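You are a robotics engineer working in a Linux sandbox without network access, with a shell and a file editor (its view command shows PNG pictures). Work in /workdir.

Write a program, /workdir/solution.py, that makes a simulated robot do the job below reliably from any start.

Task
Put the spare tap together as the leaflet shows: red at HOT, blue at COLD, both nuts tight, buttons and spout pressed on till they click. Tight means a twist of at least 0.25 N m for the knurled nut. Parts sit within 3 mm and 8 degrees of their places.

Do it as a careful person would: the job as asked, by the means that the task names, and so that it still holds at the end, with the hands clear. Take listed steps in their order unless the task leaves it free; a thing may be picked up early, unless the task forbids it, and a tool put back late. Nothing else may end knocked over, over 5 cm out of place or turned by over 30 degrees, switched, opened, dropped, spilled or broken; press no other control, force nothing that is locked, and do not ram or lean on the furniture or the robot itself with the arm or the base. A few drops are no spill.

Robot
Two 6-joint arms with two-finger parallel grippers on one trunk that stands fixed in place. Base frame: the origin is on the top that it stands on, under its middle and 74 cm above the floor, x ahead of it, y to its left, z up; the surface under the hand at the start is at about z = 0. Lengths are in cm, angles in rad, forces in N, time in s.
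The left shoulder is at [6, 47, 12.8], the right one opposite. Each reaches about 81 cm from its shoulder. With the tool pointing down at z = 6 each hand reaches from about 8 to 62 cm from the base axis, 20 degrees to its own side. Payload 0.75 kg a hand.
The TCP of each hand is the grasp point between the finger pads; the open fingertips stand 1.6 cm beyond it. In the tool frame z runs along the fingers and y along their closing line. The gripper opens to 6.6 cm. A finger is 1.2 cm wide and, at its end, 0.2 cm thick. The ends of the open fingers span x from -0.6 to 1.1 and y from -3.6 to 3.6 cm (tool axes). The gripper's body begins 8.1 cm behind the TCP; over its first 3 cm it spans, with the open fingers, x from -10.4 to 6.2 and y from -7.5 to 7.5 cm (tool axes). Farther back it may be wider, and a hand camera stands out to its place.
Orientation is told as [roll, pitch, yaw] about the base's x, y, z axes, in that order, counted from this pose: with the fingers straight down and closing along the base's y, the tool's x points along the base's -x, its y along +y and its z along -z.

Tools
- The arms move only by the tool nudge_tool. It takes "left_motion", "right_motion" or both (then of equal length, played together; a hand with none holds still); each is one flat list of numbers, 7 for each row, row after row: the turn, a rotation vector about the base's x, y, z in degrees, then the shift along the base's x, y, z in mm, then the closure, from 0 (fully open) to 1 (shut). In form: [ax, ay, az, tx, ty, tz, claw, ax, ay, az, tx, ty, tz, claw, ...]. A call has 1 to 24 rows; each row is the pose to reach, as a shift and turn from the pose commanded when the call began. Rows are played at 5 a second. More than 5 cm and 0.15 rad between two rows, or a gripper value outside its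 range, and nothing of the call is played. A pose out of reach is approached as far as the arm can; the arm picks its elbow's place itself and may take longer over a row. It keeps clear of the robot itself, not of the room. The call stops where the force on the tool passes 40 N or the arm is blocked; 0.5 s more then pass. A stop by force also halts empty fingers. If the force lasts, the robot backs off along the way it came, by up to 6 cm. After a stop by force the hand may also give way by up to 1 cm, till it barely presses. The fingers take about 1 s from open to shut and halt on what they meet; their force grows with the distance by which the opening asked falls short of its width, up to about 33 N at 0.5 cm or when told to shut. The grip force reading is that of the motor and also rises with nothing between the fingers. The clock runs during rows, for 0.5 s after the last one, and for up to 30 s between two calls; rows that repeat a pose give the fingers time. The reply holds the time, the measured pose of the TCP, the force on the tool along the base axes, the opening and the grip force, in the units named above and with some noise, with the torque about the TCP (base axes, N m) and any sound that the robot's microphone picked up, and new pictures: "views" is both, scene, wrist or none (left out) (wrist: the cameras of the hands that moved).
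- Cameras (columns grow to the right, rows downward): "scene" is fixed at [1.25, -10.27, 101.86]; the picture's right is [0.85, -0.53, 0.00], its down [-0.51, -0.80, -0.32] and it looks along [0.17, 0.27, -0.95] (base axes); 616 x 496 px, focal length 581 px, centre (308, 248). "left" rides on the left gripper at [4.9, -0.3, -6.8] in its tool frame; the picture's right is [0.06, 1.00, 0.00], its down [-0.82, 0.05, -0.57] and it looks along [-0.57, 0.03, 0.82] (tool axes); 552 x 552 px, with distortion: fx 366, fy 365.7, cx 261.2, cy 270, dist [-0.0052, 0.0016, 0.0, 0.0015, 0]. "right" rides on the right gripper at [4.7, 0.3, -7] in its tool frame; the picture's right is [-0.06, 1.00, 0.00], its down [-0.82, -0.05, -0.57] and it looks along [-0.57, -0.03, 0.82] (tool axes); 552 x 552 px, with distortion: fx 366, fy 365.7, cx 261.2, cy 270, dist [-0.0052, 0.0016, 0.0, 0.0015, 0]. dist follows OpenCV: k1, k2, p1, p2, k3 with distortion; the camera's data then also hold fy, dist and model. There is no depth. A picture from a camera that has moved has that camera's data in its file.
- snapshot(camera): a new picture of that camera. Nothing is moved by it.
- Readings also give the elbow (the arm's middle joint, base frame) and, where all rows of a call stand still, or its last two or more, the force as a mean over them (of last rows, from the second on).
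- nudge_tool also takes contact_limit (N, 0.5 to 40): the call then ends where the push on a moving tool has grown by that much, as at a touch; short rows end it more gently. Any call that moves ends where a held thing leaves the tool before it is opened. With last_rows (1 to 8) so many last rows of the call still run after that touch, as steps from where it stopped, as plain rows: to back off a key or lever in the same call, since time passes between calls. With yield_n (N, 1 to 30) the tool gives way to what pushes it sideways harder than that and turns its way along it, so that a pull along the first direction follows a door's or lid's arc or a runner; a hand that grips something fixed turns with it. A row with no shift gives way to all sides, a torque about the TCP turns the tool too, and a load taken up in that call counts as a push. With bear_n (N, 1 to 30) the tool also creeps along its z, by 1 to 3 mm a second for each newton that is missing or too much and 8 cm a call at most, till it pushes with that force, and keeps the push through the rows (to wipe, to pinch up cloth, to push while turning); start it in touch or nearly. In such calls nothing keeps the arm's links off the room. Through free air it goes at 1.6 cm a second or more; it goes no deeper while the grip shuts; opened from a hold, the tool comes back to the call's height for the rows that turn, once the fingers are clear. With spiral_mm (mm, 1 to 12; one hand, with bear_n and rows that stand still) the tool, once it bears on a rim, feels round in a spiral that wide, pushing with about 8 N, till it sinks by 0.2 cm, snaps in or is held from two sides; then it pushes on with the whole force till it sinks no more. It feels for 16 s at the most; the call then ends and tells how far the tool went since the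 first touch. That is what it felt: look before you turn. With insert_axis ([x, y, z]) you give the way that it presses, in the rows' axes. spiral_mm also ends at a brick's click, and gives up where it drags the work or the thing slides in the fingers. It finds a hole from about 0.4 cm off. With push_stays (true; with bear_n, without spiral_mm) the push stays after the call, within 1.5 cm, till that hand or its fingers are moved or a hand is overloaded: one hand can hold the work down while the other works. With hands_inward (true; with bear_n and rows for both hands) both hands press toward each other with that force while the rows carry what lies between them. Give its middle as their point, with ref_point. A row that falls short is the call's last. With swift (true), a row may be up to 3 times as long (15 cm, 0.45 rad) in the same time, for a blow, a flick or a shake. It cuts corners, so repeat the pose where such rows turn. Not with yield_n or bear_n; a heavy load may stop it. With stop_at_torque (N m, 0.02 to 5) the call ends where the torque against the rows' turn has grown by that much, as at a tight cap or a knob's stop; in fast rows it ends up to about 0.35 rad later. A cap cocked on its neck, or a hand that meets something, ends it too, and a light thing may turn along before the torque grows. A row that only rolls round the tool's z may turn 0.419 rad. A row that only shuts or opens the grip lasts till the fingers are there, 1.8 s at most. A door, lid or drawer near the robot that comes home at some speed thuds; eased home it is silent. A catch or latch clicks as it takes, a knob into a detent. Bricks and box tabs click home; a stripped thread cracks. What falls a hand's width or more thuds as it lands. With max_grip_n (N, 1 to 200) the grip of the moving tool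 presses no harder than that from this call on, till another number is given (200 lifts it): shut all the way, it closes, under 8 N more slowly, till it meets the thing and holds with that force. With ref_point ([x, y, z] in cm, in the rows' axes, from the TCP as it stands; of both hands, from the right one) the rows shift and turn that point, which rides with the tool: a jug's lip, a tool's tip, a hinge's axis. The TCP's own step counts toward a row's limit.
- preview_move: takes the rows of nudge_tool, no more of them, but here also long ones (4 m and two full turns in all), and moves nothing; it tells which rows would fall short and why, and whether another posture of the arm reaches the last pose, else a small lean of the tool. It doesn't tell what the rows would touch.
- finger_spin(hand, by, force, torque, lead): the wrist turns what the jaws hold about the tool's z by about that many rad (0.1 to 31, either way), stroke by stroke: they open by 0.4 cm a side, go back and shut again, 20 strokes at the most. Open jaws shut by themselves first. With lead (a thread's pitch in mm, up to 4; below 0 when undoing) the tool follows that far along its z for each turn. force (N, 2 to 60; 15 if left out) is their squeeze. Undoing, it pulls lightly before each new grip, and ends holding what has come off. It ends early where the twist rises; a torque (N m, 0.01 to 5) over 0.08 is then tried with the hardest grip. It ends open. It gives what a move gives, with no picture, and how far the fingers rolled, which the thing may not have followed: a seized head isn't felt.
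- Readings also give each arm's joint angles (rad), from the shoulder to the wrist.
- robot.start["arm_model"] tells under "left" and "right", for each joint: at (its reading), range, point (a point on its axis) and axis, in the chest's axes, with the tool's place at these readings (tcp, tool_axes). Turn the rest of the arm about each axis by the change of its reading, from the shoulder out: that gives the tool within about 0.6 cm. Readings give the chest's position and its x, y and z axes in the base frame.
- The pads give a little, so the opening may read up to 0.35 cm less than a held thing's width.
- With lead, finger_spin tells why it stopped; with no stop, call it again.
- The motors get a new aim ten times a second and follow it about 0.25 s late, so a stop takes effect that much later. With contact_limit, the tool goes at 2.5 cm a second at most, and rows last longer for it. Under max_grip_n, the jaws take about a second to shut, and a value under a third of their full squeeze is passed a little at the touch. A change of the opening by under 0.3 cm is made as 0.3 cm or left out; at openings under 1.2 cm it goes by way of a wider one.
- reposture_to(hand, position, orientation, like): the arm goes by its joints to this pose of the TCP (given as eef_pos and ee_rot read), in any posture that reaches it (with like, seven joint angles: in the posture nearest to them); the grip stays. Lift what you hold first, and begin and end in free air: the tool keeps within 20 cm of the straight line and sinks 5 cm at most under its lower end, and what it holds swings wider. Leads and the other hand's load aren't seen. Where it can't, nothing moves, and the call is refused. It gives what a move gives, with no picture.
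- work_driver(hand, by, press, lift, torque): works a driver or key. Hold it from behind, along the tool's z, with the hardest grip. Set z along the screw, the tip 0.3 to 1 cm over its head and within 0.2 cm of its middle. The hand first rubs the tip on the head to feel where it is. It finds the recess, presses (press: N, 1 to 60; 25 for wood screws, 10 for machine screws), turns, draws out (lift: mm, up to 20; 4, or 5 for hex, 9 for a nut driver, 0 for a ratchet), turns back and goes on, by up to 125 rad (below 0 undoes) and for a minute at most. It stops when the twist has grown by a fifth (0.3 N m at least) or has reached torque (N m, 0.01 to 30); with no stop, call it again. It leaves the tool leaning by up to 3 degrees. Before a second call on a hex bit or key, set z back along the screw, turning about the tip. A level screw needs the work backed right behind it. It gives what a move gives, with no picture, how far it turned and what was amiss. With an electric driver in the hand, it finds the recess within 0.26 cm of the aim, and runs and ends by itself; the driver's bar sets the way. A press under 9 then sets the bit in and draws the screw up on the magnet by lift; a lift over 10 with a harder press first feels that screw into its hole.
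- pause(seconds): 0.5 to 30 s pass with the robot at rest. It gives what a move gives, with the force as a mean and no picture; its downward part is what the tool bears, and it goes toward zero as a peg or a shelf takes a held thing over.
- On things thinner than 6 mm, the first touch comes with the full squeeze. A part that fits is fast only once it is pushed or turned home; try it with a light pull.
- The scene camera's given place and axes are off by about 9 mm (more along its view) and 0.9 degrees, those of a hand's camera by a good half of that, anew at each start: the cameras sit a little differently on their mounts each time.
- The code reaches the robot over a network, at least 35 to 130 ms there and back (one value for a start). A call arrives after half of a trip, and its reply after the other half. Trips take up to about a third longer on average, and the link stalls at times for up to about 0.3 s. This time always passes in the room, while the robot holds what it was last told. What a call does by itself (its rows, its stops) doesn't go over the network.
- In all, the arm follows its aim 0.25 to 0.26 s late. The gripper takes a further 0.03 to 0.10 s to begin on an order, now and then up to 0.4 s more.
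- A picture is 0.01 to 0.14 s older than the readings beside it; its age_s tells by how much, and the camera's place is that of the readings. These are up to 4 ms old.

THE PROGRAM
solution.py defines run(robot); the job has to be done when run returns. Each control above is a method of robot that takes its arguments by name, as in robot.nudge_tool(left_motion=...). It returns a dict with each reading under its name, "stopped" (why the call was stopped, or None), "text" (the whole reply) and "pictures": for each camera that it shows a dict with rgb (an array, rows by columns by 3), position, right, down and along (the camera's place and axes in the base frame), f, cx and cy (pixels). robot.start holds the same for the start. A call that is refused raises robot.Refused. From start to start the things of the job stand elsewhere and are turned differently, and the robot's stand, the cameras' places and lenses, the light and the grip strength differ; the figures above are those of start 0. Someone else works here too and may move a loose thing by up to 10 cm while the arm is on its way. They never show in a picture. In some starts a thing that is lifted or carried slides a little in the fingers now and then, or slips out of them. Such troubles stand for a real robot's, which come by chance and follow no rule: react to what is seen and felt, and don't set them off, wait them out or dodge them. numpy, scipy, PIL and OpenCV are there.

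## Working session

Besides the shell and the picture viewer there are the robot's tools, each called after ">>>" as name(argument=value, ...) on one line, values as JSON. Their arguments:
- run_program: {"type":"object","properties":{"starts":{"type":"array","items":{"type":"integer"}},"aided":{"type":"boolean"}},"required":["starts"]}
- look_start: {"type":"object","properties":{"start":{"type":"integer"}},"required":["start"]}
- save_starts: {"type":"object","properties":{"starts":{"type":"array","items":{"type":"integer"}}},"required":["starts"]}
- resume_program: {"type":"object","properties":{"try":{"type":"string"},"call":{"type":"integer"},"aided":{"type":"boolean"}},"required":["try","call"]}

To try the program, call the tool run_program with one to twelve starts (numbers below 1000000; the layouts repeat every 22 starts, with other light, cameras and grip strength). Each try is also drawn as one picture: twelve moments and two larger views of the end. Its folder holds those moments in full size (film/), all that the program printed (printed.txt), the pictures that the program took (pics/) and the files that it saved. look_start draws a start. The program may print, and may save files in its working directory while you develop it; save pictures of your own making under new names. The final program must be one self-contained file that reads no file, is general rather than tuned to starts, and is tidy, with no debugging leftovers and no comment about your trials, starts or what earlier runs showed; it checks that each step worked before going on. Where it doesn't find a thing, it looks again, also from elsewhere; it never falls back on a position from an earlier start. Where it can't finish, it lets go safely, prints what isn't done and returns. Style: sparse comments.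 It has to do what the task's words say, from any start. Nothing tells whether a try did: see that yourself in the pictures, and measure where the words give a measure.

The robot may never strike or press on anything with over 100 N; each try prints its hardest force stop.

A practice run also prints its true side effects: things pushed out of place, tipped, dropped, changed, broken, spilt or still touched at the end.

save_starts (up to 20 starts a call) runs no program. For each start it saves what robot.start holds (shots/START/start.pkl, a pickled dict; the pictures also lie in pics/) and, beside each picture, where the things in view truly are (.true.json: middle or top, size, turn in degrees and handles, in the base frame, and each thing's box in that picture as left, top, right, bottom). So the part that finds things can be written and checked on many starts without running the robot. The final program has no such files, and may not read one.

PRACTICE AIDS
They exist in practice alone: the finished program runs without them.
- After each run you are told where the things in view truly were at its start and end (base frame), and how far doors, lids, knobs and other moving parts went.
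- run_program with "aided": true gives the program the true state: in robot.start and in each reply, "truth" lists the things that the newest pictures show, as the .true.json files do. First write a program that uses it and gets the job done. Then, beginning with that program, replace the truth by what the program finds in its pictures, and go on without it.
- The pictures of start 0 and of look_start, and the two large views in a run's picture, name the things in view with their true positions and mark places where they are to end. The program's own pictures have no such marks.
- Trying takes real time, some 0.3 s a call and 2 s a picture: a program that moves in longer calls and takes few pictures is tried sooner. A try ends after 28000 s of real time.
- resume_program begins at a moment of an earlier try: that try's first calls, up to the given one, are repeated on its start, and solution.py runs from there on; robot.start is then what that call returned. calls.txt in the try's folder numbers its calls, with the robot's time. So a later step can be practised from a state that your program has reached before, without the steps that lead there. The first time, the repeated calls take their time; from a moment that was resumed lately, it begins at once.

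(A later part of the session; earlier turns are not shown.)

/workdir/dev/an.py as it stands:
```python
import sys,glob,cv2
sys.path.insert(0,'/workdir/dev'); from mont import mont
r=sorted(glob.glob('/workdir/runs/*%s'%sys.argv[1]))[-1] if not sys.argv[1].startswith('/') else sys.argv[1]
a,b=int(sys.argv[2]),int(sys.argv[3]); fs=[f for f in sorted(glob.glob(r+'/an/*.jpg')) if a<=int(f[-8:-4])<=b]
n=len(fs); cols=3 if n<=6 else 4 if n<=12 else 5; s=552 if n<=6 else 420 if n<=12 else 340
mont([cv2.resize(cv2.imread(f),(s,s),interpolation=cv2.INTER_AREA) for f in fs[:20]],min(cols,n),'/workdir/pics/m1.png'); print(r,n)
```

```bash
cd /workdir; cat dev/src/b_models.py dev/src/e_arm.py
```

```text
DECK_TOP, SEAT_SPACING = 4.0, 10.0
SPOUT_WEIGHT, SPOUT_BALANCE = 4.5, (-1.6, 0, 6.0)
FULL_GAP = 6.6
PINCH = np.array([0.35, 0.0, 1.25])  # where the fingertips meet a part, in the tool frame


def deck_model():
    m = Model(0.35).loft([rect(4.5, 14.5, 2.3, 0.15), rect(4.5, 14.5, 3.9, 0.15), rect(4.4, 14.4, DECK_TOP, 0.1)], WHITE)
    for side in (-1, 0, 1):
        at = (0, side * SEAT_SPACING, DECK_TOP)
        m.loft([rect(2.2, 2.2, 0, 0.24), rect(2.2, 2.2, 0.42, 0.24), rect(2.12, 2.12, 0.5, 0.16)], BRASS, at)
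        if side:
            m.loft([circle(1.55, 0.5), circle(1.55, 2.13), circle(1.44, 2.24)], BRASS, at)
            m.box((-4.5, 13.5 * side - 1, 0), (4.5, 13.5 * side + 1, 2.3), WOOD, fitted=False)
            m.box((-1.1, 15.6 * side - 1.1, 0), (1.1, 15.6 * side + 1.1, 0.3), WHITE, fitted=False)
        else:
            m.loft([rect(0.87, 0.87, 0.5), rect(0.87, 0.87, 3.48), rect(0.67, 0.67, 3.68)], BRASS, at)
    return m


def leaflet_model():
    side = [(-9.6, 0.1), (-9.3, 0.1), (4.8, 26.3), (4.5, 26.3)]
    m = Model(0.8).loft([[(y, -x, z) for y, z in side] for x in (-21.1, 21.1)], WHITE)
    return m.box((-9.3, -21.1, 0), (9.6, 21.1, 0.3), WHITE, fitted=False)


def spout_stand_model():
    m = Model(0.3).box((-4, -6.25, 0), (4, 6.25, 1.4), WOOD)
    for y in (-2.75, 2.75):  # the peg is at one of these two places
        m.box((-0.8, y - 0.8, 1.4), (0.8, y + 0.8, 3.3), WOOD, fitted=False)
    return m


def cartridge_model(colour):
    m = Model(0.15).loft([circle(1.04, 0), circle(1.04, 1.7)], colour, creases=(1,))
    m.box((-1.44, -0.24, 1.1), (1.44, 0.24, 1.72), BRASS)
    m.loft([circle(0.65, 1.7, 16), circle(0.65, 3.07, 16)], BRASS)
    m.box((-0.38, -0.38, 3.07), (0.38, 0.38, 5.3), BRASS)
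    return m.loft([circle(0.31, 5.3, 12), circle(0.31, 6.08, 12), circle(0.21, 6.25, 12)], BRASS, creases=(2,))


def slab_model(half, height, bevel, inset, taper=()):
    rings = [rect(half - by, half - by, z, 0.25) for by, z in taper or [(0, 0)]]
    rings += [rect(half, half, height - bevel, 0.25), rect(half - inset, half - inset, height, 0.22)]
    return Model(0.15).loft(rings, BRASS, creases=range(len(rings)))


def disc_model(colour, *profile):
    return Model(0.15).loft([circle(radius, z) for radius, z in profile], colour, creases=(len(profile) - 1,))


def button_model(colour):
    return disc_model(colour, (0.99, 0), (0.99, 0.91), (0.87, 1.17)).hole(circle(0.36, 0, 16), -1)


def spout_model():
    m = Model(0.25).loft([rect(2.02, 2.02, 0, 0.2), rect(2.02, 2.02, 8.4, 0.2)], BRASS, creases=(0,))
    cap = [(2.04, 8.25, 0.2), (2.19, 8.4, 0.25), (2.19, 9.53, 0.25), (1.87, 9.97, 0.1)]
    m.loft([rect(half, half, z, r) for half, z, r in cap], BRASS, creases=(2, 3))
    outer = [(-1.9, 8.26), (-3.7, 9.61), (-5.6, 10.41), (-7.6, 10.63), (-9.5, 10.21), (-11.0, 9.26), (-12.15, 7.91)]
    inner = [(-1.9, 5.6), (-3.8, 7.76), (-5.6, 8.8), (-7.4, 9.17), (-9.0, 8.9), (-10.3, 8.14), (-11.11, 7.21)]
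    w = 1.48
    m.loft([[(a, w, b), (a, -w, b), (c, -w, d), (c, w, d)] for (a, b), (c, d) in zip(outer, inner)], BRASS, convex=False)
    return m.loft([circle(0.65, 6.6, 8), circle(0.65, 7.7, 8)], DARK, (-10.7, 0, 0), fitted=False)


def finger_model(gap, root=-5.6):
    m = Model(0.15)
    for side in (1, -1):
        rings = []
        for z in (root, 1.6):
            t = (1.6 - z) / 4.1
            x0, x1, y0, y1 = -0.13 - 1.485 * t, 0.87 + 0.81 * t, gap / 2 + 0.415 * t, gap / 2 + 0.16 + 1.82 * t
            rings.append([(x1, side * y1, z), (x0, side * y1, z), (x0, side * y0, z), (x1, side * y0, z)])
        m.loft(rings, DARK)
    m.done()
    m.n1[m.points[:, 2] < -2.2] = 0  # only the tapered ends are fitted
    return m


def block(lo, hi, cell=1.6):
    """Points that fill a box."""
    axes = [np.linspace(a, b, 2 + int((b - a) / cell)) for a, b in zip(lo, hi)]
    return np.stack(np.meshgrid(*axes), -1).reshape(-1, 3)


PALM = np.vstack([block((-3, -7.5, -11.1), (3, 7.5, -8.1), 2.2), block((-11.2, -2.4, -13.5), (-6, 2.4, -8.1), 2.8),
                  block((3, -1, -8.5), (6.2, 1, -6.0), 2.6), block((-3.5, -3.5, -22), (3.5, 3.5, -14), 4.1)])


def hand_points(gap):
    tips = block((0, 0, -1), (1, 1, 1), 0.6)
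    points = []
    for z in (1.6, 1.0, 0.2, -1.0, -2.5, -4.0, -6.0):
        t = (1.6 - max(z, -4.0)) / 4.1
        x = -0.13 - 1.485 * t + tips[:, 0] * (1 + 2.3 * t + (z < -3))
        y = np.sign(tips[:, 2] + 0.01) * (gap / 2 + 0.415 * t + np.round(tips[:, 1]) * (0.16 + 1.4 * t))
        points.append(np.unique(np.c_[x, y, np.full(len(x), z)], axis=0))
    return np.vstack(points + [PALM])


OPEN_HAND = hand_points(FULL_GAP)


class Kind:
    """A sort of thing: its shape, how many there are, and the turn about z that leaves it looking the same."""

    def __init__(self, name, model, colour, count=1, symmetry=0, loose=True):
        self.name, self.model, self.colour = name, model.done(), colour
        self.count, self.symmetry, self.loose = count, symmetry, loose
        self.size = norm(model.corners[:, :2], axis=1).max()

    def resting(self, R):
        """The pose with that orientation in which it stands on the table, its middle over the origin."""
        middle = R[:3, :3] @ self.model.centre
        return shifted(R, -np.r_[middle[:2], apply(R, self.model.corners)[:, 2].min()])

    def settled(self, T):
        """The pose in which it rests on the table close to T; None where T is propped on something."""
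        faces, down, middle = ConvexHull(self.model.corners).equations, -T[2, :3], apply(T, self.model.centre)
        for face in faces[np.argsort(-faces @ np.r_[self.model.centre, 1]), :3]:
            if face @ down > np.cos(rad(12)):
                rest = shifted(self.resting(pose(R=T[:3, :3] @ rot(np.cross(face, down)))), middle * [1, 1, 0])
                return rest if norm(apply(rest, self.model.centre) - middle) < 0.5 else None
        return None

    def variants(self, T, step=30):
        """The poses in which it looks the same."""
        return [T @ turn(EZ, yaw) for yaw in range(0, 360, self.symmetry or step)]


DECK = Kind("deck", deck_model(), WHITE, symmetry=180, loose=False)
LEAFLET = Kind("leaflet", leaflet_model(), WHITE, symmetry=360, loose=False)
SPOUT_STAND = Kind("spout stand", spout_stand_model(), WOOD, symmetry=180, loose=False)
CARTRIDGE_STAND = Kind("cartridge stand", Model(0.3).box((-5, -2.2, 0), (5, 2.2, 1.4), WOOD), WOOD, symmetry=180, loose=False)
RED_CARTRIDGE = Kind("red cartridge", cartridge_model(RED), RED, symmetry=180)
BLUE_CARTRIDGE = Kind("blue cartridge", cartridge_model(BLUE), BLUE, symmetry=180)
NUT = Kind("nut", disc_model(BRASS, (1.86, 0), (1.94, 0.1), (1.94, 1.39), (1.87, 1.6))
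           .hole(circle(0.8, 1.6)).hole(circle(1.65, 0), -1), BRASS, 2)
COVER = Kind("cover", slab_model(2.6, 3.3, 0.4, 0.3).hole(circle(0.755, 3.3)).hole(rect(2.3, 2.3, 0), -1), BRASS, 2, 90)
HANDLE = Kind("handle", slab_model(2.2, 2.1, 0.2, 0.2, [(0.6, 0), (0, 0.68)])
              .hole(rect(0.445, 0.445, 2.1)).hole(rect(0.55, 0.55, 0), -1), BRASS, 2, 90)
RED_BUTTON = Kind("red button", button_model(RED), RED)
BLUE_BUTTON = Kind("blue button", button_model(BLUE), BLUE)
FLANGE = Kind("flange", slab_model(2.7, 1.3, 0.31, 0.3)
              .hole(rect(0.968, 0.968, 1.3)).hole(rect(2.3, 2.3, 0), -1), BRASS, 1, 90)
SPOUT = Kind("spout", spout_model(), BRASS, symmetry=360)
CARTRIDGES, BUTTONS = (RED_CARTRIDGE, BLUE_CARTRIDGE), (RED_BUTTON, BLUE_BUTTON)
ON_TABLE = (*CARTRIDGES, NUT, COVER, HANDLE, *BUTTONS, FLANGE, SPOUT, SPOUT_STAND, CARTRIDGE_STAND)


class Filter:
    """Extended Kalman filter over the errors of the arms and the poses of the things."""

    def __init__(self):
        self.P, self.nodes = np.zeros((0, 0)), []

    def add(self, node, cov):
        node.slot = np.arange(len(cov)) + len(self.P)
        self.P = block_diag(self.P, cov)
        self.nodes.append(node)

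    def remove(self, node):
        self.P = np.delete(np.delete(self.P, node.slot, 0), node.slot, 1)
        self.nodes.remove(node)
        for other in self.nodes:
            other.slot = other.slot - len(node.slot) * (other.slot[0] > node.slot[0])

    def loosen(self, slot, cov, keep=1.0):
        self.P[slot, :] *= keep
        self.P[:, slot] *= keep
        self.P[np.ix_(slot, slot)] += cov

    def rows(self, node, J):
        out = np.zeros((6, len(self.P)))
        out[:, node.slot] = J
        return out

    def correct(self, J, info, gradient):
        PJ = self.P @ J.T
        K = PJ @ np.linalg.inv(np.eye(6) + info @ J @ PJ)
        step = K @ gradient
        self.P -= K @ info @ PJ.T
        self.P = (self.P + self.P.T) / 2
        for node in self.nodes:
            node.amend(step[node.slot])


# --------------------------------------------------------------------- arm

class Trouble(Exception):
    """A step did not go as planned and may be tried again."""


class Arm:
    """One arm: where its tool truly is, and how to get it somewhere despite the friction in its joints.

    The errors are six joint offsets, the sag of two joints, a shift of the base, a twist of the tool,
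    and a small twist that holds only near the present posture.
    """

    DRIFT = spread(0.04, 0.13)
    JITTER = np.array([1.0, 2.0, 1.5, 1.0, 1.3, 1.3]) * 1e-3
    LAG = np.array([[3, 47, 15, 2, 4, 3], [-4, 4, -1, -2, -5, -3]]) * 1e-3  # behind the aim, moving down and up in angle
    GIVE = np.array([0, 0.065, 0.06, 0.25, 0.25, 0.25]) * 1e-3  # rad for each N cm
    STRENGTH = 0.975  # the effort up to which the shoulder still rises

    def __init__(self, robot, hand, kalman):
        self.robot, self.hand, self.kalman = robot, hand, kalman
        self.chain = Chain(robot.start, hand)
        self.error = np.zeros(23)
        kalman.add(self, block_diag(np.diag(np.r_[[0.04] * 6, 0.01, 0.01, [0.35] * 3] ** 2), spread(0.05, 0.3), self.DRIFT))
        self.lag, self.bias, self.way = self.LAG.copy(), np.zeros(6), np.zeros(6, int)
        self.q = self.mount = self.balance = self.held = None
        self.read(robot.start)
        self.aim, self.synced = self.q, False
        self.claw, self.clicks, self.mount_quality = 0.0, 0, -1.0
        self.home = self.chain.joints(pose((23, 50 * self.chain.side, 26), DOWN))

    def read(self, reply):
        hand = self.hand
        self.reply = reply
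        self.told = pose(reply[hand + "_eef_pos"], Rotation.from_euler("xyz", reply[hand + "_ee_rot"]).as_matrix() @ DOWN)
        q = self.chain.joints(self.told)
        if self.q is not None:
            keep = np.exp(-norm((q - self.q) * [4, 4, 3, 2, 2, 1]))
            self.kalman.loosen(self.slot[17:], (1 - keep ** 2) * self.DRIFT, keep)
            self.error[17:] *= keep
        self.q, self.gap = q, reply[hand + "_finger_gap"]
        self.force = np.array(reply.get(hand + "_mean force", reply[hand + "_force"]), float)
        self.twist = reply[hand + "_moment"][2]
        return reply

    def loads(self, q):
        upper, fore = np.sin(q[1] + self.chain.crank), np.sin(q[1] + q[2])
        return 0.6 * (upper + fore), fore

    def offsets(self, q):
        return self.error[:6] + np.r_[0, self.error[6:8] * self.loads(q), 0, 0, 0]

    def pose(self, q=None):
        q = self.q if q is None else q
        return shifted(self.chain.tool(q + self.offsets(q)), self.error[8:11]) @ twist(self.error[11:17] + self.error[17:])

    def solve(self, T):
        q = self.chain.joints(shifted(T @ inv(twist(self.error[11:17] + self.error[17:])), -self.error[8:11]))
        return q - self.offsets(q - self.error[:6])

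    def own_room(self, T):
        """How far the hand keeps from this arm's own turret."""
        points = apply(T, OPEN_HAND) - self.chain.shoulder
        return (norm(points[:, :2], axis=1) + np.maximum(points[:, 2] - 4.2, 0)).min() - 10.5

    def bend(self, q):
        return min(q[2], q[2] + self.offsets(q)[2]) - self.chain.crank

    def slack(self, T):
        """How far the nearest joint stays from its limit, in rad; below 0 where the pose is out of reach."""
        q, chain = self.solve(T), self.chain
        return min((q - chain.low).min() - 0.04, (chain.high - q).min() - 0.04, self.bend(q) - 0.2, q[4] - 0.35,
                   0.06 * (self.own_room(T) - 1.7))

    def eased(self, T):
        """The pose T, leaning outward about the fingertips as far as it takes to bring it within reach."""
        tip = apply(T, PINCH)
        axis = unit(np.cross(tip - self.chain.shoulder, EZ))
        leaned = (pose(tip) @ turn(axis, lean) @ pose(-tip) @ T for lean in (0, 1.5, 3, 5, 8))
        return next((W for W in leaned if self.slack(W) > 0.03), T)

    def camera(self):
        return self.pose() @ self.mount

    def jacobian(self):
        own, J = adjoint(pose(R=self.pose()[:3, :3].T)), self.chain.jacobian(self.q)
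        return self.kalman.rows(self, np.c_[own @ J, own @ J[:, 1:3] * self.loads(self.q), own[:, :3], np.eye(6), np.eye(6)])

    def amend(self, step):
        self.error += step

    def load_scale(self, q):
        return np.array([1, 0.1 + 0.95 * max(self.loads(q)[0], 0.1), 1, 1, 1, 1])

    def burden(self, q, way):
        """How far each joint gives under the spout, the one part that is heavy enough to count."""
        if self.held is None or self.held.kind is not SPOUT:
            return 0.0
        T, points, axes = self.chain.frames(q)
        levers = np.cross(apply(T @ self.held.local, SPOUT_BALANCE) - points, axes)[:, 2]
        return SPOUT_WEIGHT * levers * self.GIVE * (1 - way * [0, 0.4, 0.4, 0, 0, 0])

    def effort(self, q, held):
        """The load on the shoulder with the spout held so, as a share of what it can lift."""
        T, points, _ = self.chain.frames(q)
        masses = np.array([points[2], points[3], T[:3, 3], apply(T @ held, SPOUT_BALANCE)])
        return norm((masses - points[0])[:, :2], axis=1) @ (0.86, 0.78, 0.3, 0.46) / 112

    def toil(self, q):
        return self.effort(q, self.held.local) if self.held and self.held.kind is SPOUT else 0.0

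    def curled(self, rise, curl):
        """Joint angles that raise the tool and draw it in while the shoulder stays."""
        rise = np.clip(self.bend(self.q) - 0.2, 0, rise)
        return np.minimum(self.q - rise * ELBOW + (rise + curl) * WRIST, self.chain.high - 0.04)

    def aim_for(self, q, way):
        """The aim that brings each joint to q when it comes that way, or leaves it at rest where the way is 0."""
        share = (way + 1) / 2
        return q - self.bias - self.burden(q, way) - (self.lag[0] * (1 - share) + self.lag[1] * share) * self.load_scale(q)

    def learn(self, moved):
        """Take in how far these joints truly lag. After a stop it is the aim itself that is in doubt."""
        surplus = moved * (self.aim_for(self.q, self.way) - self.aim)
        if self.synced:
            self.bias = np.clip(self.bias + 0.45 * surplus, -0.03, 0.03)
            self.lag[(self.way > 0).astype(int), range(6)] += 0.15 * surplus
            self.lag = np.clip(self.lag, self.LAG - 0.006, self.LAG + 0.006)
        else:
            self.aim = self.aim + 0.7 * surplus

    def call(self, control, **arguments):
        try:
            reply = self.read(getattr(self.robot, control)(**arguments))
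        except self.robot.Refused:
            raise Trouble("a move was refused")
        heard = " ".join(line for line in reply["text"].splitlines() if "heard" in line)
        self.clicks += ("snap" in heard or "click" in heard) - ("pop" in heard)
        if reply["stopped"] or "out of reach" in reply["text"]:
            self.aim, self.synced = self.q, False
            raise Trouble("the arm was stopped")

    def play(self, aims, views="none", **options):
        """Run rows through these joint aims."""
        for first in range(0, len(aims), 24):
            part, origin, rows = aims[first:first + 24], self.chain.tool(self.aim), []
            for aim in part:
                T = self.chain.tool(aim)
                rows += [*np.degrees(rotvec(T @ inv(origin))), *(10 * (T - origin)[:3, 3]), self.claw]
            self.call("nudge_tool", **{self.hand + "_motion": [float(v) for v in rows]}, views=views, **options)
            self.aim = part[-1]

    def steps(self, a, b, pace):
        poses = [self.chain.tool(a + (b - a) * s) for s in np.linspace(0, 1, 5)]
        rows = 4 * max(max(distance(A, B) / pace, angle(A, B) / 7.5) for A, B in zip(poses, poses[1:]))
        return list(np.linspace(a, b, int(np.ceil(max(rows, 0.1))) + 1)[1:])

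    def follow(self, path, pace=3.5, **options):
        """Go through these joint angles, aiming past each by what the friction holds back."""
        aims, q, run = [self.aim], self.q, np.zeros(6)
        pace = min(pace, np.interp(max(map(self.toil, [q, *path])), (0.88, 0.97), (pace, 1.0)))
        self.bias = self.bias * (0.5 if norm(path[-1] - q) > 0.5 else 1)
        for goal in path:
            moving = np.abs(goal - q) > 0.002
            way = np.where(moving, np.sign(goal - q), self.way).astype(int)
            turning, self.way = way != self.way, way
            taken_up = aims[-1] + 0.85 * turning * (self.aim_for(q, way) - aims[-1])
            for aim in [taken_up] * int(turning.any()) + [np.where(moving, self.aim_for(goal, way), aims[-1])]:
                aims += self.steps(aims[-1], np.clip(aim, self.chain.low + 0.01, self.chain.high - 0.01), pace)
            run = run * ~turning + moving * np.abs(goal - q)
            q = np.where(moving, goal, q)
        self.play(aims[1:] + aims[-1:], **options)
        self.learn(run > 0.015)

    def relax(self, sinking=False):
        """Aim where the joints stand, so that the tool pushes nowhere and, if asked, follows a downward pull freely."""
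        self.way, self.bias = np.array([0, sinking, 0, 0, 0, 0], int), np.zeros(6)
        self.play(self.steps(self.aim, self.aim_for(self.q, self.way), 2.0))

    def spin(self, by, torque):
        """Turn the last joint alone, as the stop on torque takes its axis from the first row. True if it meets that torque."""
        aim, self.way[5] = self.aim + by * SPIN, 1
        try:
            self.play(self.steps(self.aim, aim, 2.0) + [aim], stop_at_torque=torque)
        except Trouble:
            if "torque" not in str(self.reply["stopped"]):
                raise
            return True
        return self.twist > torque

    def glide(self, T, pace=2.0, **options):
        """Move the tool along a straight line."""
        start = self.pose()
        count = int(max(distance(start, T) / 2, angle(start, T) / 7)) + 1
        self.follow([self.solve(blend(start, T, (k + 1) / count)) for k in range(count)], pace, **options)

    def sync(self):
        """Rows count from the commanded pose; this makes it known again. Only for free air."""
        self.way = np.array([0, -1, -1, 0, 0, 0])
        aim = self.aim_for(self.q, self.way)
        T = self.chain.tool(aim)
        self.call("reposture_to", hand=self.hand, position=[float(v) for v in T[:3, 3]],
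                  orientation=[float(v) for v in Rotation.from_matrix(T[:3, :3] @ DOWN).as_euler("xyz")],
                  like=self.reply[self.hand + "_joint angles"])
        self.aim, self.synced = aim, True

    def adjust(self, T, point, tolerance):
        """One correction toward T, made with those joints whose sticking does least harm. False if none helps."""
        now = self.pose()
        at = apply(now, point)
        miss = np.r_[apply(T, point) - at, rotvec(T @ inv(now))] / tolerance
        J = self.chain.jacobian(self.q)
        J[:3] += np.cross(J[3:].T, at - now[:3, 3]).T
        J /= tolerance[:, None]
        best, best_step = miss @ miss - 0.5, None
        for used in map(np.array, itertools.product((False, True), repeat=6)):
            A, step = J[:, used], np.zeros(6)
            step[used] = np.linalg.solve(A.T @ A + 100 * np.eye(used.sum()), A.T @ miss)
            turning = np.sign(step) != self.way
            jitter = used * (self.JITTER + turning * 0.1 * (self.lag[0] - self.lag[1]))
            cost = ((miss - J @ step) ** 2).sum() + 0.5 * ((J * jitter) ** 2).sum()
            if cost < best:
                best, best_step = cost, step
        if best_step is None:
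            return False
        before = self.q  #D
        used = best_step != 0
        self.way = way = np.where(used, np.sign(best_step), self.way).astype(int)
        least = np.maximum(0.3 * np.abs(best_step), 0.0007)
        aim = self.aim + used * way * np.maximum((self.aim_for(self.q + best_step, way) - self.aim) * way, least)
        self.play(self.steps(self.aim, aim, 1.0) + [aim])
        note(self.hand, "adjust", miss * tolerance * [10, 10, 10, 57, 57, 57], "want", best_step * 1e3, "got", (self.q - before) * 1e3, "lag", (self.q - self.aim) * 1e3, self.force, level=2)  #D
        self.learn(used)
        return True

    def settle(self, T, point=PINCH, side=0.05, height=0.15, degrees=0.7, tries=6):
        """Bring a point of the tool to where it is at T. Returns how far off it stays."""
        tolerance = np.r_[side, side, height, [rad(degrees)] * 3]
        for _ in range(tries):
            if not self.adjust(T, point, tolerance):
                break
        return norm(apply(T, point) - apply(self.pose(), point))

    def lower(self, T, push, beyond=0.0, step=0.4):
        """Go down to T and a little beyond, till the push has grown by so much or it clicks. Returns the height still left."""
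        start = self.pose()
        depth, change = start[2, 3] - T[2, 3], self.solve(shifted(T, -beyond * EZ)) - self.q
        moving = np.abs(change) > 0.004
        moving[1] = True
        change[1] = max(change[1], 1e-3)
        resting = self.aim_for(self.q, np.zeros(6))
        free = self.force[2] if self.way[1] > 0 else 5.0
        self.way = (np.sign(change) * moving).astype(int)
        gone, clicks = 0.0, self.clicks
        while gone < depth + beyond - 0.01:
            pushing = self.force[2] - free > 3
            gone = min(gone + (0.25 if pushing else step), depth + beyond)
            goal = shifted(blend(start, T, np.clip(gone / max(depth, 0.01), 0, 1)), -EZ * max(gone - depth, 0))
            aim = np.where(moving, self.aim_for(self.solve(goal), self.way), resting)
            self.play(self.steps(self.aim, aim, 0.6) + [aim])
            note(self.hand, "lower %.2f of %.2f" % (gone, depth), (self.pose() - T)[:3, 3], "F", self.force, "gap", self.gap, level=2)  #D
            if self.force[2] - free > push or self.clicks > clicks:
                break
        return self.pose()[2, 3] - T[2, 3]

    def set_gap(self, gap, rows=4, **options):
        self.claw = float(np.clip(1 - gap / FULL_GAP, 0, 1))
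        self.play([self.aim] * rows, **options)

    def find_mount(self, view):
        """Work out where the camera truly sits from the outline of the open fingers."""
        told, model = inv(view.told) @ self.told, finger_model(self.gap, -2.5)
        for offset in sorted(itertools.product(np.linspace(-1.2, 1.2, 9), np.linspace(-0.9, 0.9, 7), (-0.7, 0, 0.7)), key=norm):
            found = fit(view, model, told, spread([0.42, 0.3, 0.52], 0.3), reaches=(20, 12, 5, 3), start=told @ pose(offset))
            if found.quality > self.mount_quality + 0.01:
                self.mount, self.mount_quality = inv(found.T), found.quality
            if self.mount_quality > 0.95:
                break
        note(self.hand, "mount", untwist(told @ self.mount), self.mount_quality)  #D

    def picture(self):
        self.play([self.aim], views="wrist")
        picture = self.reply["pictures"].get(self.hand) or self.robot.snapshot(camera=self.hand)["pictures"][self.hand]
        self.balance = table_colour(picture["rgb"], self.balance)
        view = View(picture, self.balance)
        if self.mount_quality < 0.93 and self.claw == 0:
            self.find_mount(view)
        view.blocked = view.mask(finger_model(self.gap), inv(self.mount), 3).astype(np.float32)
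        return view
```

```bash
cd /workdir; cat dev/src/f_world.py; cat dev/lg.sh dev/x_chaos.py
```

```text
# ------------------------------------------------------------------- world

ON_TOP = ([0.4, 0.4, 0.02], [0.3, 0.3, 8])
TABLE_TOP = Model().box((-4, -58, 0), (70, 60, 0.1), TABLE).done()
ROBOT = Model()
ROBOT.loft([circle(5.5, 0, 12), circle(5.5, 12, 12), circle(4.5, 70, 12)], DARK)
for _y in (-47, 47):
    ROBOT.loft([circle(10.8, 0, 12), circle(10.8, 1.6, 12)], DARK, (6, _y, 0))
    ROBOT.loft([circle(7.5, 0, 12), circle(7.5, 17, 12)], DARK, (6, _y, 0))
ROBOT.done()
DECK_TRIM = Model().box((-4.6, -14.5, 0), (-4.5, 14.5, DECK_TOP), WHITE)  # its labels and its brass
DECK_TRIM.pieces += [piece for piece in DECK.model.pieces if piece[2] == BRASS]
SIDES = [turn(EX, 90), turn(EX, -90)]
TIPPED = turn(EY, -35.4)  # the spout does not stand upright; it tips on to its mouth


class Thing:
    """A thing that has been seen. Its pose counts from its parent: the table (None), the deck or an arm."""

    def __init__(self, kalman, kind, T, cov):
        self.kalman, self.kind, self.model = kalman, kind, kind.model
        self.local, self.parent, self.fixed = T, None, False
        self.fresh, self.askew = True, False  # found since the survey and not examined; not upright on the table
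        self.nearest, self.seen_in = np.inf, None
        self.credit = self.quality = self.visible = self.bare = 0.0
        kalman.add(self, cov)

    def pose(self):
        return self.local if self.parent is None else self.parent.pose() @ self.local

    def jacobian(self):
        J = self.kalman.rows(self, np.eye(6))
        return J if self.parent is None else J + adjoint(inv(self.local)) @ self.parent.jacobian()

    def amend(self, step):
        self.local = self.local @ twist(step)

    def attach(self, parent, T, cov):
        self.parent, self.local = parent, T if parent is None else inv(parent.pose()) @ T
        self.kalman.loosen(self.slot, cov, 0.0)

    def middle(self):
        return apply(self.pose(), self.model.centre)

    def play(self):
        """How it may have moved unseen."""
        if self.kind is DECK or self.fixed:
            return spread(0.001, 0.01)
        if self.parent is None and self.kind is not SPOUT and not self.askew:
            return spread(*ON_TOP, self.pose())
        return spread(0.25, 4)


def rests(kind):
    """The ways in which a kind of thing may be found on the table."""
    if kind is SPOUT:
        upright = kind.resting(np.eye(4))
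        return [kind.resting(R) for R in (*SIDES, turn(EY, -16), TIPPED)] + [shifted(upright, 1.4 * EZ)]
    return [kind.resting(np.eye(4))]


def credit(found, visible, away):
    """How far a fit can be trusted to tell what a thing is."""
    return found.quality * min(visible / 0.9, 1) * min(25 / away, 1) ** 0.5


def blobs(mask):
    """The connected patches of a mask, the largest first."""
    count, labels, stats, _ = cv2.connectedComponentsWithStats(cv2.morphologyEx(mask, cv2.MORPH_CLOSE, np.ones((5, 5))))
    return (labels == k for k in sorted(range(1, count), key=lambda k: -stats[k, 4]) if stats[k, 4] >= 45)


class Patch:
    """A patch of a picture that may show a fallen part."""

    def __init__(self, view, C, others, free, blob):
        self.view, self.C, self.others, self.free, self.blob = view, C, others, free, blob
        self.centre = np.argwhere(blob).mean(0)[::-1]
        ray = view.rays(self.centre)
        away = min(cast(others, ray[None])[0][0], C[2, 3] / max(-C[2, :3] @ ray, 0.1)) - 1
        self.spot, self.scale = apply(C, ray * away), view.f / away

    def could_be(self, kind):
        return self.view.looks[kind.colour][self.blob].sum() / self.scale ** 2 > (1.8 if kind.colour == BRASS else 0.3)

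    @cached_property
    def evidence(self):
        near = cv2.dilate(self.blob.astype(np.uint8), np.ones((9, 9)), iterations=3) > 0
        return Evidence(self.view, self.free & near, max(int(self.scale / 5 + 0.5), 1))

    def match(self, kind, T, slide):
        """How many square cm of it a part at T accounts for, sliding so far, and the pixel at which its middle then lies."""
        T = inv(self.C) @ T
        gain, offset = self.evidence.match(kind.model, T, kind.colour, slide * self.scale)
        return gain / self.scale ** 2, self.view.project(apply(T, kind.model.centre)) + offset


def crossing(patches, pixels):
    """Where the rays through these pixels of the patches' pictures meet."""
    A, b = 0.003 * np.eye(3), 0.003 * patches[-1].spot
    for patch, pixel in zip(patches, pixels):
        ray = patch.C[:3, :3] @ patch.view.rays(pixel)
        across = np.eye(3) - np.outer(ray, ray)
        A, b = A + across, b + across @ patch.C[:3, 3]
    return np.linalg.solve(A, b)


def likely_poses(kind, patches):
    """For each of several tilts, the pose whose silhouettes best cover these patches."""
    middle, model = crossing(patches, [patch.centre for patch in patches]), kind.model
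    for lean in (0, 25, 50, 90, 130, 155, 180):
        poses = [pose(middle) @ turn(EZ, yaw) @ turn(EY, lean) @ turn(EZ, roll) @ pose(-model.centre)
                 for yaw in range(0, 360, 30 if lean % 180 else 360) for roll in range(0, kind.symmetry or 1, 30 if lean % 180 else 15)]
        T, matches = max(((T, [patch.match(kind, T, 0.4 * model.radius) for patch in patches]) for T in poses),
                         key=lambda option: sum(gain for gain, _ in option[1]))
        yield shifted(T, crossing(patches, [pixel for _, pixel in matches]) - middle)


def fit_patches(kind, T, patches):
    """Refine a pose from several pictures at once. Returns its merit, the quality of the fits and the pose."""
    for loose, reaches in ((1.0, (16, 10)), (0.6, (10, 5)), (0.25, (5, 3))):
        cov = adjoint(pose(kind.model.centre)) @ spread(0.4 * loose, 10 * loose) @ adjoint(pose(kind.model.centre)).T
        fits = [fit(p.view, kind.model, inv(p.C) @ T, cov, p.others, reaches, detail=30) for p in patches]
        infos = [np.linalg.solve(np.eye(6) + found.info @ spread(0.1, 1), found.info) for found in fits]
        pull = sum(info @ untwist(inv(T) @ p.C @ found.T) for info, p, found in zip(infos, patches, fits))
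        T = T @ twist(np.linalg.solve(sum(infos) + np.linalg.inv(4 * cov), pull))
    gain = np.mean([patch.match(kind, T, 0.2)[0] for patch in patches])
    quality = np.mean([found.quality for found in fits])
    note("    pose", kind.name, apply(T, kind.model.centre), "tilt %.0f gain %.1f q %.2f" % (tilt(T), gain, quality), np.array([f.quality for f in fits]), level=2)  #D
    return gain * quality, quality, T


def best_fit(kind, starts, patches):
    return max((fit_patches(kind, T, patches) for T in starts), key=lambda option: option[0])


class World:
    """What the hand cameras have seen so far."""

    def __init__(self, kalman):
        self.kalman, self.things, self.doubts = kalman, [], []
        self.fallen, self.patches = [], []
        self.cells = np.array([(x, y, 1.0) for x in np.arange(-1, 67, 3) for y in np.arange(-54, 57, 3)])
        self.cells = self.cells[ROBOT.clearance(self.cells) > 0]
        self.unseen = np.ones(len(self.cells), bool)

    def find(self, kind):
        return [t for t in self.things if t.kind is kind]

    def add(self, kind, T, cov):
        self.things.append(Thing(self.kalman, kind, T, cov))
        return self.things[-1]

    def remove(self, thing):
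        note("remove", thing.kind.name, thing.middle())  #D
        self.things.remove(thing)
        self.kalman.remove(thing)

    def lose(self, thing):
        self.doubts.append(thing.middle())
        self.remove(thing)

    def bodies(self, arm, but=()):
        base = inv(arm.camera())
        return [(t.model, base @ t.pose()) for t in self.things if t not in but]

    def expect(self, thing, arm):
        """Pose of a thing in a hand's camera, its derivative by the filter's state, and its covariance."""
        O = thing.pose()
        J = thing.jacobian() - adjoint(inv(O) @ arm.pose()) @ arm.jacobian()
        return inv(arm.camera()) @ O, J, J @ self.kalman.P @ J.T + spread(0.002, 0.01)

    def absorb(self, thing, arm, found):
        T, J, cov = self.expect(thing, arm)
        ray = inv(T)[:3, 3] - thing.model.centre
        size = min(thing.model.radius, 3 if thing.kind is LEAFLET else 15)
        floor = spread(0.01 + 0.0006 * norm(ray) + 0.1 * (thing.kind is LEAFLET), 1.3 / size)
        floor[:3, :3] += np.outer(ray, ray) * (0.002 + 0.015 / size) ** 2
        blur = np.linalg.inv(np.eye(6) + found.info @ floor)
        info, moved = blur @ found.info, untwist(inv(T) @ found.T)
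        surprise = moved @ np.linalg.solve(np.eye(6) + info @ cov, info @ moved)
        if surprise > 30 and thing.kind is DECK:
            self.kalman.loosen(arm.slot[17:], arm.DRIFT * min(surprise / 10, 25))
        elif surprise > 30 and thing.fixed:
            return
        elif surprise > 30:
            self.kalman.loosen(thing.slot, thing.play())
        self.kalman.correct(J, info, info @ moved + blur @ found.pull)
        note("  saw", thing.kind.name, "q %.2f n %.0f chi %.0f" % (found.quality, found.amount, surprise), "d %.0f" % norm(ray), moved * [10, 10, 10, 57, 57, 57], level=1 if surprise > 30 else 2)  #D

    def track(self, view, arm, thing):
        """Look for a known thing where it should be. False if the picture speaks against it."""
        T, _, cov = self.expect(thing, arm)
        away, others = norm(apply(T, thing.model.centre)), self.bodies(arm, [thing])
        visible, bare = view.agreement(thing.model, T, others)
        thing.visible, thing.bare, thing.quality = visible, bare, 0.0
        if visible < 0.12 or away > 55 + 2 * thing.model.radius:
            return True
        cov = 2 * cov + 0.25 * thing.play()
        doubt = view.f * np.sqrt(np.trace(cov[:3, :3]) + np.trace(cov[3:, 3:]) * thing.model.radius ** 2 / 4) / away
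        found = fit(view, thing.model, T, cov, others, [r for r in (25, 12) if r < 4 * doubt] + [5, 3],
                    detail=16 * (thing.parent is not None or thing.askew))
        thing.quality = found.quality
        if found.quality > 0.45 and found.amount > 6 and (visible > 0.4 or thing.parent or not thing.kind.loose):
            self.absorb(thing, arm, found)
            thing.seen_in, thing.credit = view, max(thing.credit, credit(found, visible, away))
            return True
        note("  no fit", thing.kind.name, "vis %.2f bare %.2f q %.2f n %.0f d %.0f" % (visible, bare, found.quality, found.amount, away), level=1 if visible > 0.5 else 2)  #D
        if thing.parent is None and thing.kind in ON_TABLE and visible > 0.5 and bare > 0.6 and doubt < 15:
            self.lose(thing)
        return visible < 0.5

    def slid(self, view, arm, evidence, kind, poses, slide):
        """The best of these poses after sliding each over the table to where the picture has it."""
        C = arm.camera()
        (gain, offset), T = max(((evidence.match(kind.model, inv(C) @ T, kind.colour, slide), T) for T in poses),
                                key=lambda m: m[0][0])
        at = apply(T, kind.model.centre * [1, 1, kind is not LEAFLET])
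        ray = C[:3, :3] @ view.rays(view.project(apply(inv(C), at)) + offset)
        return gain, shifted(T, C[:3, 3] + ray * (at[2] - C[2, 3]) / min(ray[2], -0.1) - at)

    def refined(self, view, arm, evidence, kind, T, step):
        for step, slide in ((step / 2, 0.04), (step / 4, 0.02)):
            here = pose(apply(T, kind.model.centre))
            poses = [here @ turn(EZ, a) @ inv(here) @ T for a in ((-step, 0, step) if kind.symmetry else (0,))]
            gain, T = self.slid(view, arm, evidence, kind, poses, slide * view.f)
        return gain, T

    def unexplained(self, view, arm, but=()):
        free = (view.blocked < 0.01) & (view.mask(TABLE_TOP, inv(arm.camera())) > 0)
        for model, T in self.bodies(arm, but):
            free &= view.mask(model, T, 2 + int(0.15 * view.f / max(norm(apply(T, model.centre)), 10))) == 0
        return free

    def discover_fixture(self, view, arm, kind, xs, ys):
        evidence = Evidence(view, self.unexplained(view, arm), 4)
        poses = [standing(x, y, yaw) for x in xs for y in ys for yaw in range(-30, 31, 10)]
        T = self.refined(view, arm, evidence, kind, self.slid(view, arm, evidence, kind, poses, 50)[1], 10)[1]
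        thing = self.add(kind, T, spread([3, 3, 0.02], [0.03, 0.03, 5]))
        T, _, cov = self.expect(thing, arm)
        found = fit(view, kind.model, T, cov, self.bodies(arm, [thing]), (25, 18, 12, 5, 3))
        vague = np.sqrt(np.linalg.inv(found.info + np.linalg.inv(spread([3, 3, 0.02], [0.1, 0.1, 5]))).diagonal()[:2].max())
        note("fixture", kind.name, thing.local[:2, 3], heading(thing.local), "q %.2f n %.0f vague %.2f" % (found.quality, found.amount, vague))  #D
        if found.quality > (0.6 if kind is DECK else 0.3) and found.amount > 25 and vague < 0.2:
            self.absorb(thing, arm, found)
        else:
            self.remove(thing)

    def identify(self, view, arm, free, blob, unsure):
        """The kind and pose that best account for a patch of the picture, and how far that can be trusted."""
        C, (rows, columns), others = arm.camera(), np.nonzero(blob), self.bodies(arm, unsure)
        ray = C[:3, :3] @ view.rays(np.array([columns.mean(), rows.mean()]))
        away = (C[2, 3] - 1.5) / max(-ray[2], 0.1)
        scale, spot = view.f / away, C[:3, 3] + ray * away
        area = {m: view.looks[m][blob].sum() / scale ** 2 for m in (BRASS, RED, BLUE, WOOD)}
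        if away > 55 or sum(area.values()) < 0.8:
            return None
        evidence = Evidence(view, free & (cv2.dilate(blob.astype(np.uint8), np.ones((9, 9)), iterations=3) > 0),
                            max(int(scale / 5 + 0.5), 1))
        slide, options = 0.5 * max(np.ptp(rows), np.ptp(columns)) + scale, []
        for kind in ON_TABLE:
            least = {BRASS: 22 if kind is SPOUT else 4, WOOD: 15}.get(kind.colour, 0.25)
            if area[kind.colour] > least:
                step = 15 if kind.symmetry != 180 or kind.colour == WOOD else 30
                for rest in rests(kind):
                    level = apply(rest, kind.model.centre)[2]
                    at = (spot + ray * (level - 1.5) / ray[2]) * [1, 1, 0]
                    poses = [pose(at) @ turn(EZ, yaw) @ rest for yaw in range(0, kind.symmetry or 1, step)]
                    options.append((*self.slid(view, arm, evidence, kind, poses, slide), kind, step))
        options.sort(key=lambda o: -o[0])
        guesses = [(kind, self.refined(view, arm, evidence, kind, T, step)[1], 1.0)
                   for gain, T, kind, step in options[:4] if gain > 0.55 * options[0][0]]
        guesses += [(t.kind, t.pose(), 1.1) for t in unsure if blob[view.mask(t.model, inv(C) @ t.pose()) > 0].any()]
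        most, best = 0, None
        for kind, T, favour in guesses:
            cov = spread([0.5, 0.5, 0.6], 8) if kind is SPOUT else spread([0.5, 0.5, 0.15], [0.7, 0.7, 10], T)
            found = fit(view, kind.model, inv(C) @ T, cov, others, (12, 8, 5, 3) if scale > 14 else (8, 5, 3))
            merit = evidence.match(kind.model, found.T, kind.colour, 0)[0] * (0.3 + found.quality) * favour
            visible, bare = view.agreement(kind.model, found.T, others)
            note("    try", kind.name, "merit %.1f q %.2f vis %.2f bare %.2f tilt %.0f" % (merit / scale ** 2, found.quality, visible, bare, tilt(T)), level=2)  #D
            if found.quality > 0.45 and visible > 0.6 and bare < 0.25 and merit > most:
                most, best = merit, (kind, T, found, credit(found, visible, away))
        if best is None and sum(area.values()) > 1.5 and TABLE_TOP.clearance(spot[None] * [1, 1, 0])[0] < 0.5:
            self.doubts.append(spot)
        return best

    def admit(self, view, arm, kind, T, found, trust):
        """Enter what a picture shows, in place of what was thought to be there unless that was seen better."""
        O = arm.camera() @ found.T
        middle, body = apply(O, kind.model.centre), apply(O, kind.model.probes)
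        rivals = [t for t in self.things if t.parent is None and t.kind in ON_TABLE
                  and (t.model.clearance(apply(inv(t.pose()), body), 0.1) < 0).mean() > (0.02 if t.kind is kind else 0.2)]
        same = [t for t in rivals if t.kind is kind and t.seen_in is view and norm(t.middle() - middle) < 0.5
                and min(angle(V, O) for V in kind.variants(t.pose(), 10)) < 17]
        if not same and any(t.credit > trust and (t.kind is not kind or t.seen_in is view) for t in rivals):
            return None
        for rival in rivals:
            if rival not in same[:1]:
                self.remove(rival)
        if not same:
            same = [self.add(kind, T, spread(1.0, 10) if kind is SPOUT else spread([1, 1, 0.02], [0.3, 0.3, 15], T))]
            self.absorb(same[0], arm, found)
            note("new", kind.name, same[0].middle(), "yaw %.0f tilt %.0f q %.2f trust %.2f" % (heading(same[0].pose()), tilt(same[0].pose()), found.quality, trust))  #D
        thing = same[0]
        thing.seen_in, thing.nearest, thing.credit = view, norm(apply(found.T, kind.model.centre)), max(thing.credit, trust)
        return thing

    def discover(self, view, arm, unsure):
        """Account for whatever else lies on the table in this picture."""
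        free = self.unexplained(view, arm, unsure)
        stuff = sum(view.looks[m] for m in (BRASS, RED, BLUE, WOOD)) > 0.5
        todo = cv2.morphologyEx((stuff & free).astype(np.uint8), cv2.MORPH_OPEN, np.ones((3, 3)))
        for _ in range(14):
            blob = next(blobs(todo), None)
            if blob is None:
                break
            best = self.identify(view, arm, free, blob, unsure)
            thing = best and self.admit(view, arm, *best)
            if thing is None:
                todo[blob] = 0
                continue
            unsure = [t for t in unsure if t is not thing and t in self.things]
            covered = view.mask(thing.model, best[2].T, 3) > 0
            todo[covered if todo[covered & blob].sum() > 20 else covered | blob] = 0
            free &= ~covered

    def strays(self, view, arm):
        """The patches that no well-known thing accounts for, also on top of the deck and the stands."""
        C, deck = arm.camera(), self.find(DECK)[0]
        fresh = [t for t in self.things if t.fresh and t.kind.loose and t.parent is None]
        free = self.unexplained(view, arm, [*fresh, deck, *self.find(SPOUT_STAND), *self.find(CARTRIDGE_STAND)])
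        free &= view.mask(DECK_TRIM, inv(C) @ deck.pose(), 5) == 0
        stuff = free & (sum(view.looks[m] for m in (BRASS, RED, BLUE)) > 0.5)
        stuff = cv2.morphologyEx(stuff.astype(np.uint8), cv2.MORPH_OPEN, np.ones((3, 3)))
        return [Patch(view, C, self.bodies(arm, fresh), free, blob) for blob in itertools.islice(blobs(stuff), 8)]

    def recognise(self, kind, patches):
        """Work out how a part of this kind lies from patches that show it from several sides, and enter it."""
        middle = crossing(patches, [patch.centre for patch in patches])
        rivals = [t for t in self.things if t.fresh and t.parent is None and t.kind.loose
                  and norm(t.middle() - middle) < kind.model.radius + 1]
        starts = [*likely_poses(kind, patches)] + [t.pose() for t in rivals if t.kind is kind]
        T, centre = best_fit(kind, starts, patches)[2], pose(kind.model.centre)
        starts = [T @ centre @ turn(EX, flip) @ turn(EZ, roll) @ inv(centre)
                  for flip in (0, 180) for roll in range(0, kind.symmetry or 1, 45)]
        merit, quality, T = best_fit(kind, starts, patches)
        note("examined", kind.name, apply(T, kind.model.centre), "yaw %.0f tilt %.0f merit %.1f q %.2f" % (heading(T), tilt(T), merit, quality), len(patches), [t.kind.name for t in rivals])  #D
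        if quality < 0.5 or any(fit_patches(t.kind, t.pose(), patches)[0] > merit for t in rivals if t.kind is not kind):
            return
        for rival in rivals:
            self.remove(rival)
        rest = kind.settled(T)
        thing = self.add(kind, T, spread(0.25, 4)) if rest is None else self.add(kind, rest, spread(*ON_TOP, rest))
        thing.askew = rest is None or tilt(rest) > 1 or kind is SPOUT
        thing.fresh, thing.nearest, thing.credit = False, 0.0, 1.0
        note("  ->", rest is not None, thing.askew, thing.middle(), "%.0f" % tilt(thing.pose()))  #D

    def in_sight(self, view, C):
        """Which cells of the table a camera there would show well."""
        P = apply(inv(C), self.cells)
        clear = (P[:, 2] > 5) & (norm(P, axis=1) < 50) & view.inside(view.project(P))
        for d in (EX, -EX, EY, -EY):
            uv = view.project(P + 2.5 * d)
            clear &= view.inside(uv) & (view.sample(view.blocked, uv) < 0.01)
        large = [(t.model, inv(C) @ t.pose()) for t in self.things if t.kind in (DECK, LEAFLET, SPOUT)]
        clear[clear] = cast(large, unit(P[clear]))[0] > norm(P[clear], axis=1)
        return clear

    def look(self, arm, discover=True):
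        view, eye = arm.picture(), arm.camera()[:3, 3]
        note(arm.hand, "LOOK", arm.pose()[:3, 3], level=2)  #D
        unsure = []
        for thing in sorted(self.things, key=lambda t: (t.kind is not DECK, norm(t.middle() - eye))):
            agrees = self.track(view, arm, thing)
            if thing in self.things and thing.parent is None and thing.kind in ON_TABLE and not thing.askew:
                closer = thing.visible > 0.85 and norm(thing.middle() - eye) < 0.75 * thing.nearest
                if not agrees or closer and thing.kind.loose:
                    unsure.append(thing)
        if discover:
            self.discover(view, arm, unsure)
            self.unseen &= ~self.in_sight(view, arm.camera())
        self.patches = self.strays(view, arm) if self.fallen else []
        show(self, view, arm)  #D
        return view

    def obstacles(self, but=()):
        things = [t for t in self.things if t not in but and not isinstance(t.parent, Arm)]
        return [(t.model, inv(t.pose()), t.middle()) for t in things] + [(ROBOT, np.eye(4), ROBOT.centre)]


def clearance(points, obstacles, limit=3.0):
    lo, hi, least = points.min(0), points.max(0), limit
    for model, into, middle in obstacles:
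        if norm(np.clip(middle, lo, hi) - middle) < model.radius + least:
            least = min(least, model.clearance(apply(into, points), max(least, 0.1)).min())
    return least
#!/bin/bash
# usage: lg.sh RUNPREFIX [from] [to]
for d in /workdir/runs/$1*; do echo "== $d"; grep -v '^~' $d/log.txt | awk -v a=${2:-0} -v b=${3:-99999} '$1>=a && $1<=b' | grep -E "${PAT:-TROUBLE|GAVE|twists|pressed|remove|TEXT|refind|REFUSED}" | sed -e 's/np.float64//g' -e 's/the commanded pose is now the measured one//' -e 's/(the readings are from after the stop)//' -e 's/  */ /g' | cut -c1-${W:-200}; tail -4 $d/printed.txt; done
_pick, _rec, _look = Handler.pick, World.recognise, World.look
_rng, _last = [], []
def _chaos(self, thing, arm, grip):
    _pick(self, thing, arm, grip)
    if not _rng: _rng.append(np.random.default_rng(int(abs(self.robot.start["left_eef_pos"][0] * 1000 + self.robot.start["right_eef_pos"][1] * 100)) + 1))
    rng = _rng[0]
    if rng.uniform() < 0.25 and not arm.held.askew and arm.held:
        start = arm.pose()
        for _ in range(200):
            to = apply(self.deck.pose(), (0, rng.choice([-10, 0, 10]), 0)) - start[:3, 3]
            T = pose(start[:3, 3] + unit(to * [1, 1, 0]) * rng.uniform(0, 14) + rng.uniform(0, 8) * EZ) @ pose(R=rot(rng.normal(0, .35, 3)) @ start[:3, :3])
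            if arm.slack(T) > .05 and self.room(arm, arm.solve(T), self.cloud(arm), self.world.obstacles()) > 1.0 and arm.toil(arm.solve(T)) < .92:
                self.travel(arm, T); break
        note("DROP", arm.held.kind.name, "chaos", arm.held.middle())
        with suppress(Trouble): arm.set_gap(6.6)
        arm.glide(shifted(arm.pose(), 3 * EZ)); arm.set_gap(0, rows=7)
        raise Trouble("chaos")
def _rec2(self, kind, patches):
    _rec(self, kind, patches); note("TRUTH", truth(_last[0].reply, kind.name))
def _look2(self, arm, discover=True):
    _last[:] = [arm]; return _look(self, arm, discover)
Handler.pick, World.recognise, World.look = _chaos, _rec2, _look2
```

```bash
cd /workdir; dev/lg.sh 032_start17 340 490 | cut -c1-220 | head -90
```

```text
== /workdir/runs/032_start17
 387 refind best 70 q 0.90 plain 44 q 0.69
 398 refind best 74 q 0.91 plain 33 q 0.58
 472 TROUBLE the nut does not go on
 476 TEXT nudge_tool ['stopped in row 5 (left hand): the held thing left the tool; ']
 476 TROUBLE the arm was stopped
 476 remove nut [10.27 -7.53 2.09]
 489 remove nut [ 22.15 -21.75 0.8 ]
```

```bash
cd /workdir; awk '$1>=330 && $1<=476' runs/032_start17/log.txt | grep -v '^~' | cut -c1-200 | head -70; python dev/an.py 032_start17 359 400
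```

```text
 330 entry blue cartridge [ 0.15 -0.2  13.86  0.35  1.13  0.06]
 335 lowered blue cartridge [ 0.57 -0.42  1.17  0.04  0.11  0.27] [-2.  -2.4 14.4]
 336 held True [-1.52 -0.02 -2.98 -0.55 -0.22  0.41] 0.69 q 0.91
 341 placed blue cartridge True [ 0.41 -0.4   0.23  0.19  0.22 -0.01]
 341 CHECKPOINT 2
 341 plan nut [24.38 -7.31  0.79] 119 132 cost 0.7 ('left', 0, array([35.17,  5.13,  5.48]), 0, True, False)
 354 pick nut left [-0.02 -0.43  0.33  0.07 -0.1  -0.26] [-3.4  9.4 -0.8]
 355 gap 3.93 26.9
 359 held True [ 0.61 -0.07 -0.9  -0.01  0.1   0.15] 3.93 q 0.85
 362 held True [ 0.84 -0.07 -1.27 -0.1   0.34 -0.01] 3.93 q 0.82
 371 entry nut [-0.38  0.27 56.05 -0.58  0.41 -0.03]
 386 lowered nut [-2.23 -0.87  4.88 -0.48  0.44 -0.24] [ 1.3  2.  13.5]
 387 refind best 70 q 0.90 plain 44 q 0.69
 387 held True [ 2.13 -0.06 -2.95 -0.47  7.87 -0.06] 3.89 q 0.90
 390 held True [ 2.11 -0.07 -2.91 -0.36  8.25 -0.07] 3.89 q 0.86
 392 entry nut [ 0.28 -0.01 12.5   0.17 -0.14  0.16]
 397 lowered nut [-0.68 -0.48  4.7   0.02  0.36  0.28] [-1.2  2.1 13.1]
 398 refind best 74 q 0.91 plain 33 q 0.58
 398 held True [ 2.45 -0.08 -3.54 -0.14 16.92 -0.51] 3.89 q 0.91
 401 held True [ 2.4  -0.08 -3.5  -0.09 17.37 -0.43] 3.89 q 0.93
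 410 entry nut [ 0.82 -0.16 56.17 -0.4   0.37  0.15]
 423 lowered nut [-1.03 -0.35 10.52 -0.42  0.59 -0.11] [-1.5  3.  12.8]
 424 held True [ 2.38 -0.09 -3.46 -0.15 17.47 -0.38] 3.89 q 0.83
 427 held True [ 2.45 -0.1  -3.54 -0.17 17.87 -0.29] 3.89 q 0.86
 430 entry nut [-0.61  0.03 15.13  0.55 -0.62 -0.13]
 432 lowered nut [-1.84 -0.74 11.62  0.12 -0.15 -0.06] [0.4 0.9 7.8]
 433 held True [ 2.45 -0.09 -3.55 -0.16 18.   -0.22] 3.89 q 0.85
 436 held True [ 2.48 -0.11 -3.59 -0.18 17.98 -0.24] 3.89 q 0.87
 438 entry nut [ 0.01  0.65 17.15  0.08  0.05  0.26]
 444 lowered nut [-0.9  -0.35  4.86 -0.54  0.48  0.  ] [-2.6  4.6 15.3]
 445   saw nut q 0.86 n 78 chi 47 d 10 [ 1.22  0.62  0.44  4.14 -7.37  0.44]
 445 held True [ 2.53 -0.05 -3.9  -0.36 26.29 -0.91] 3.89 q 0.86
 448 held True [ 2.66 -0.07 -4.14 -0.36 26.7  -0.65] 3.89 q 0.94
 456 entry nut [ 0.17 -0.92 56.71 -0.16  0.4  -0.02]
 470 lowered nut [-1.   -1.37 11.12 -0.79  0.69  0.14] [-5.   5.5 14.2]
 471 held True [ 2.75 -0.1  -4.25 -0.28 26.89 -0.51] 3.89 q 0.91
 472 TROUBLE the nut does not go on
 475   saw nut q 0.98 n 106 chi 58 d 10 [ 0.07  0.05 -3.77  0.44 -0.64  0.13]
 475 held True [ 4.55 -0.09 -1.09 -0.25 27.65 -0.66] 3.89 q 0.98
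 476 TEXT nudge_tool ['stopped in row 5 (left hand): the held thing left the tool; the commanded pose is now the measured one']
 476 TROUBLE the arm was stopped
 476 remove nut [10.27 -7.53  2.09]
/workdir/runs/032_start17 5
```

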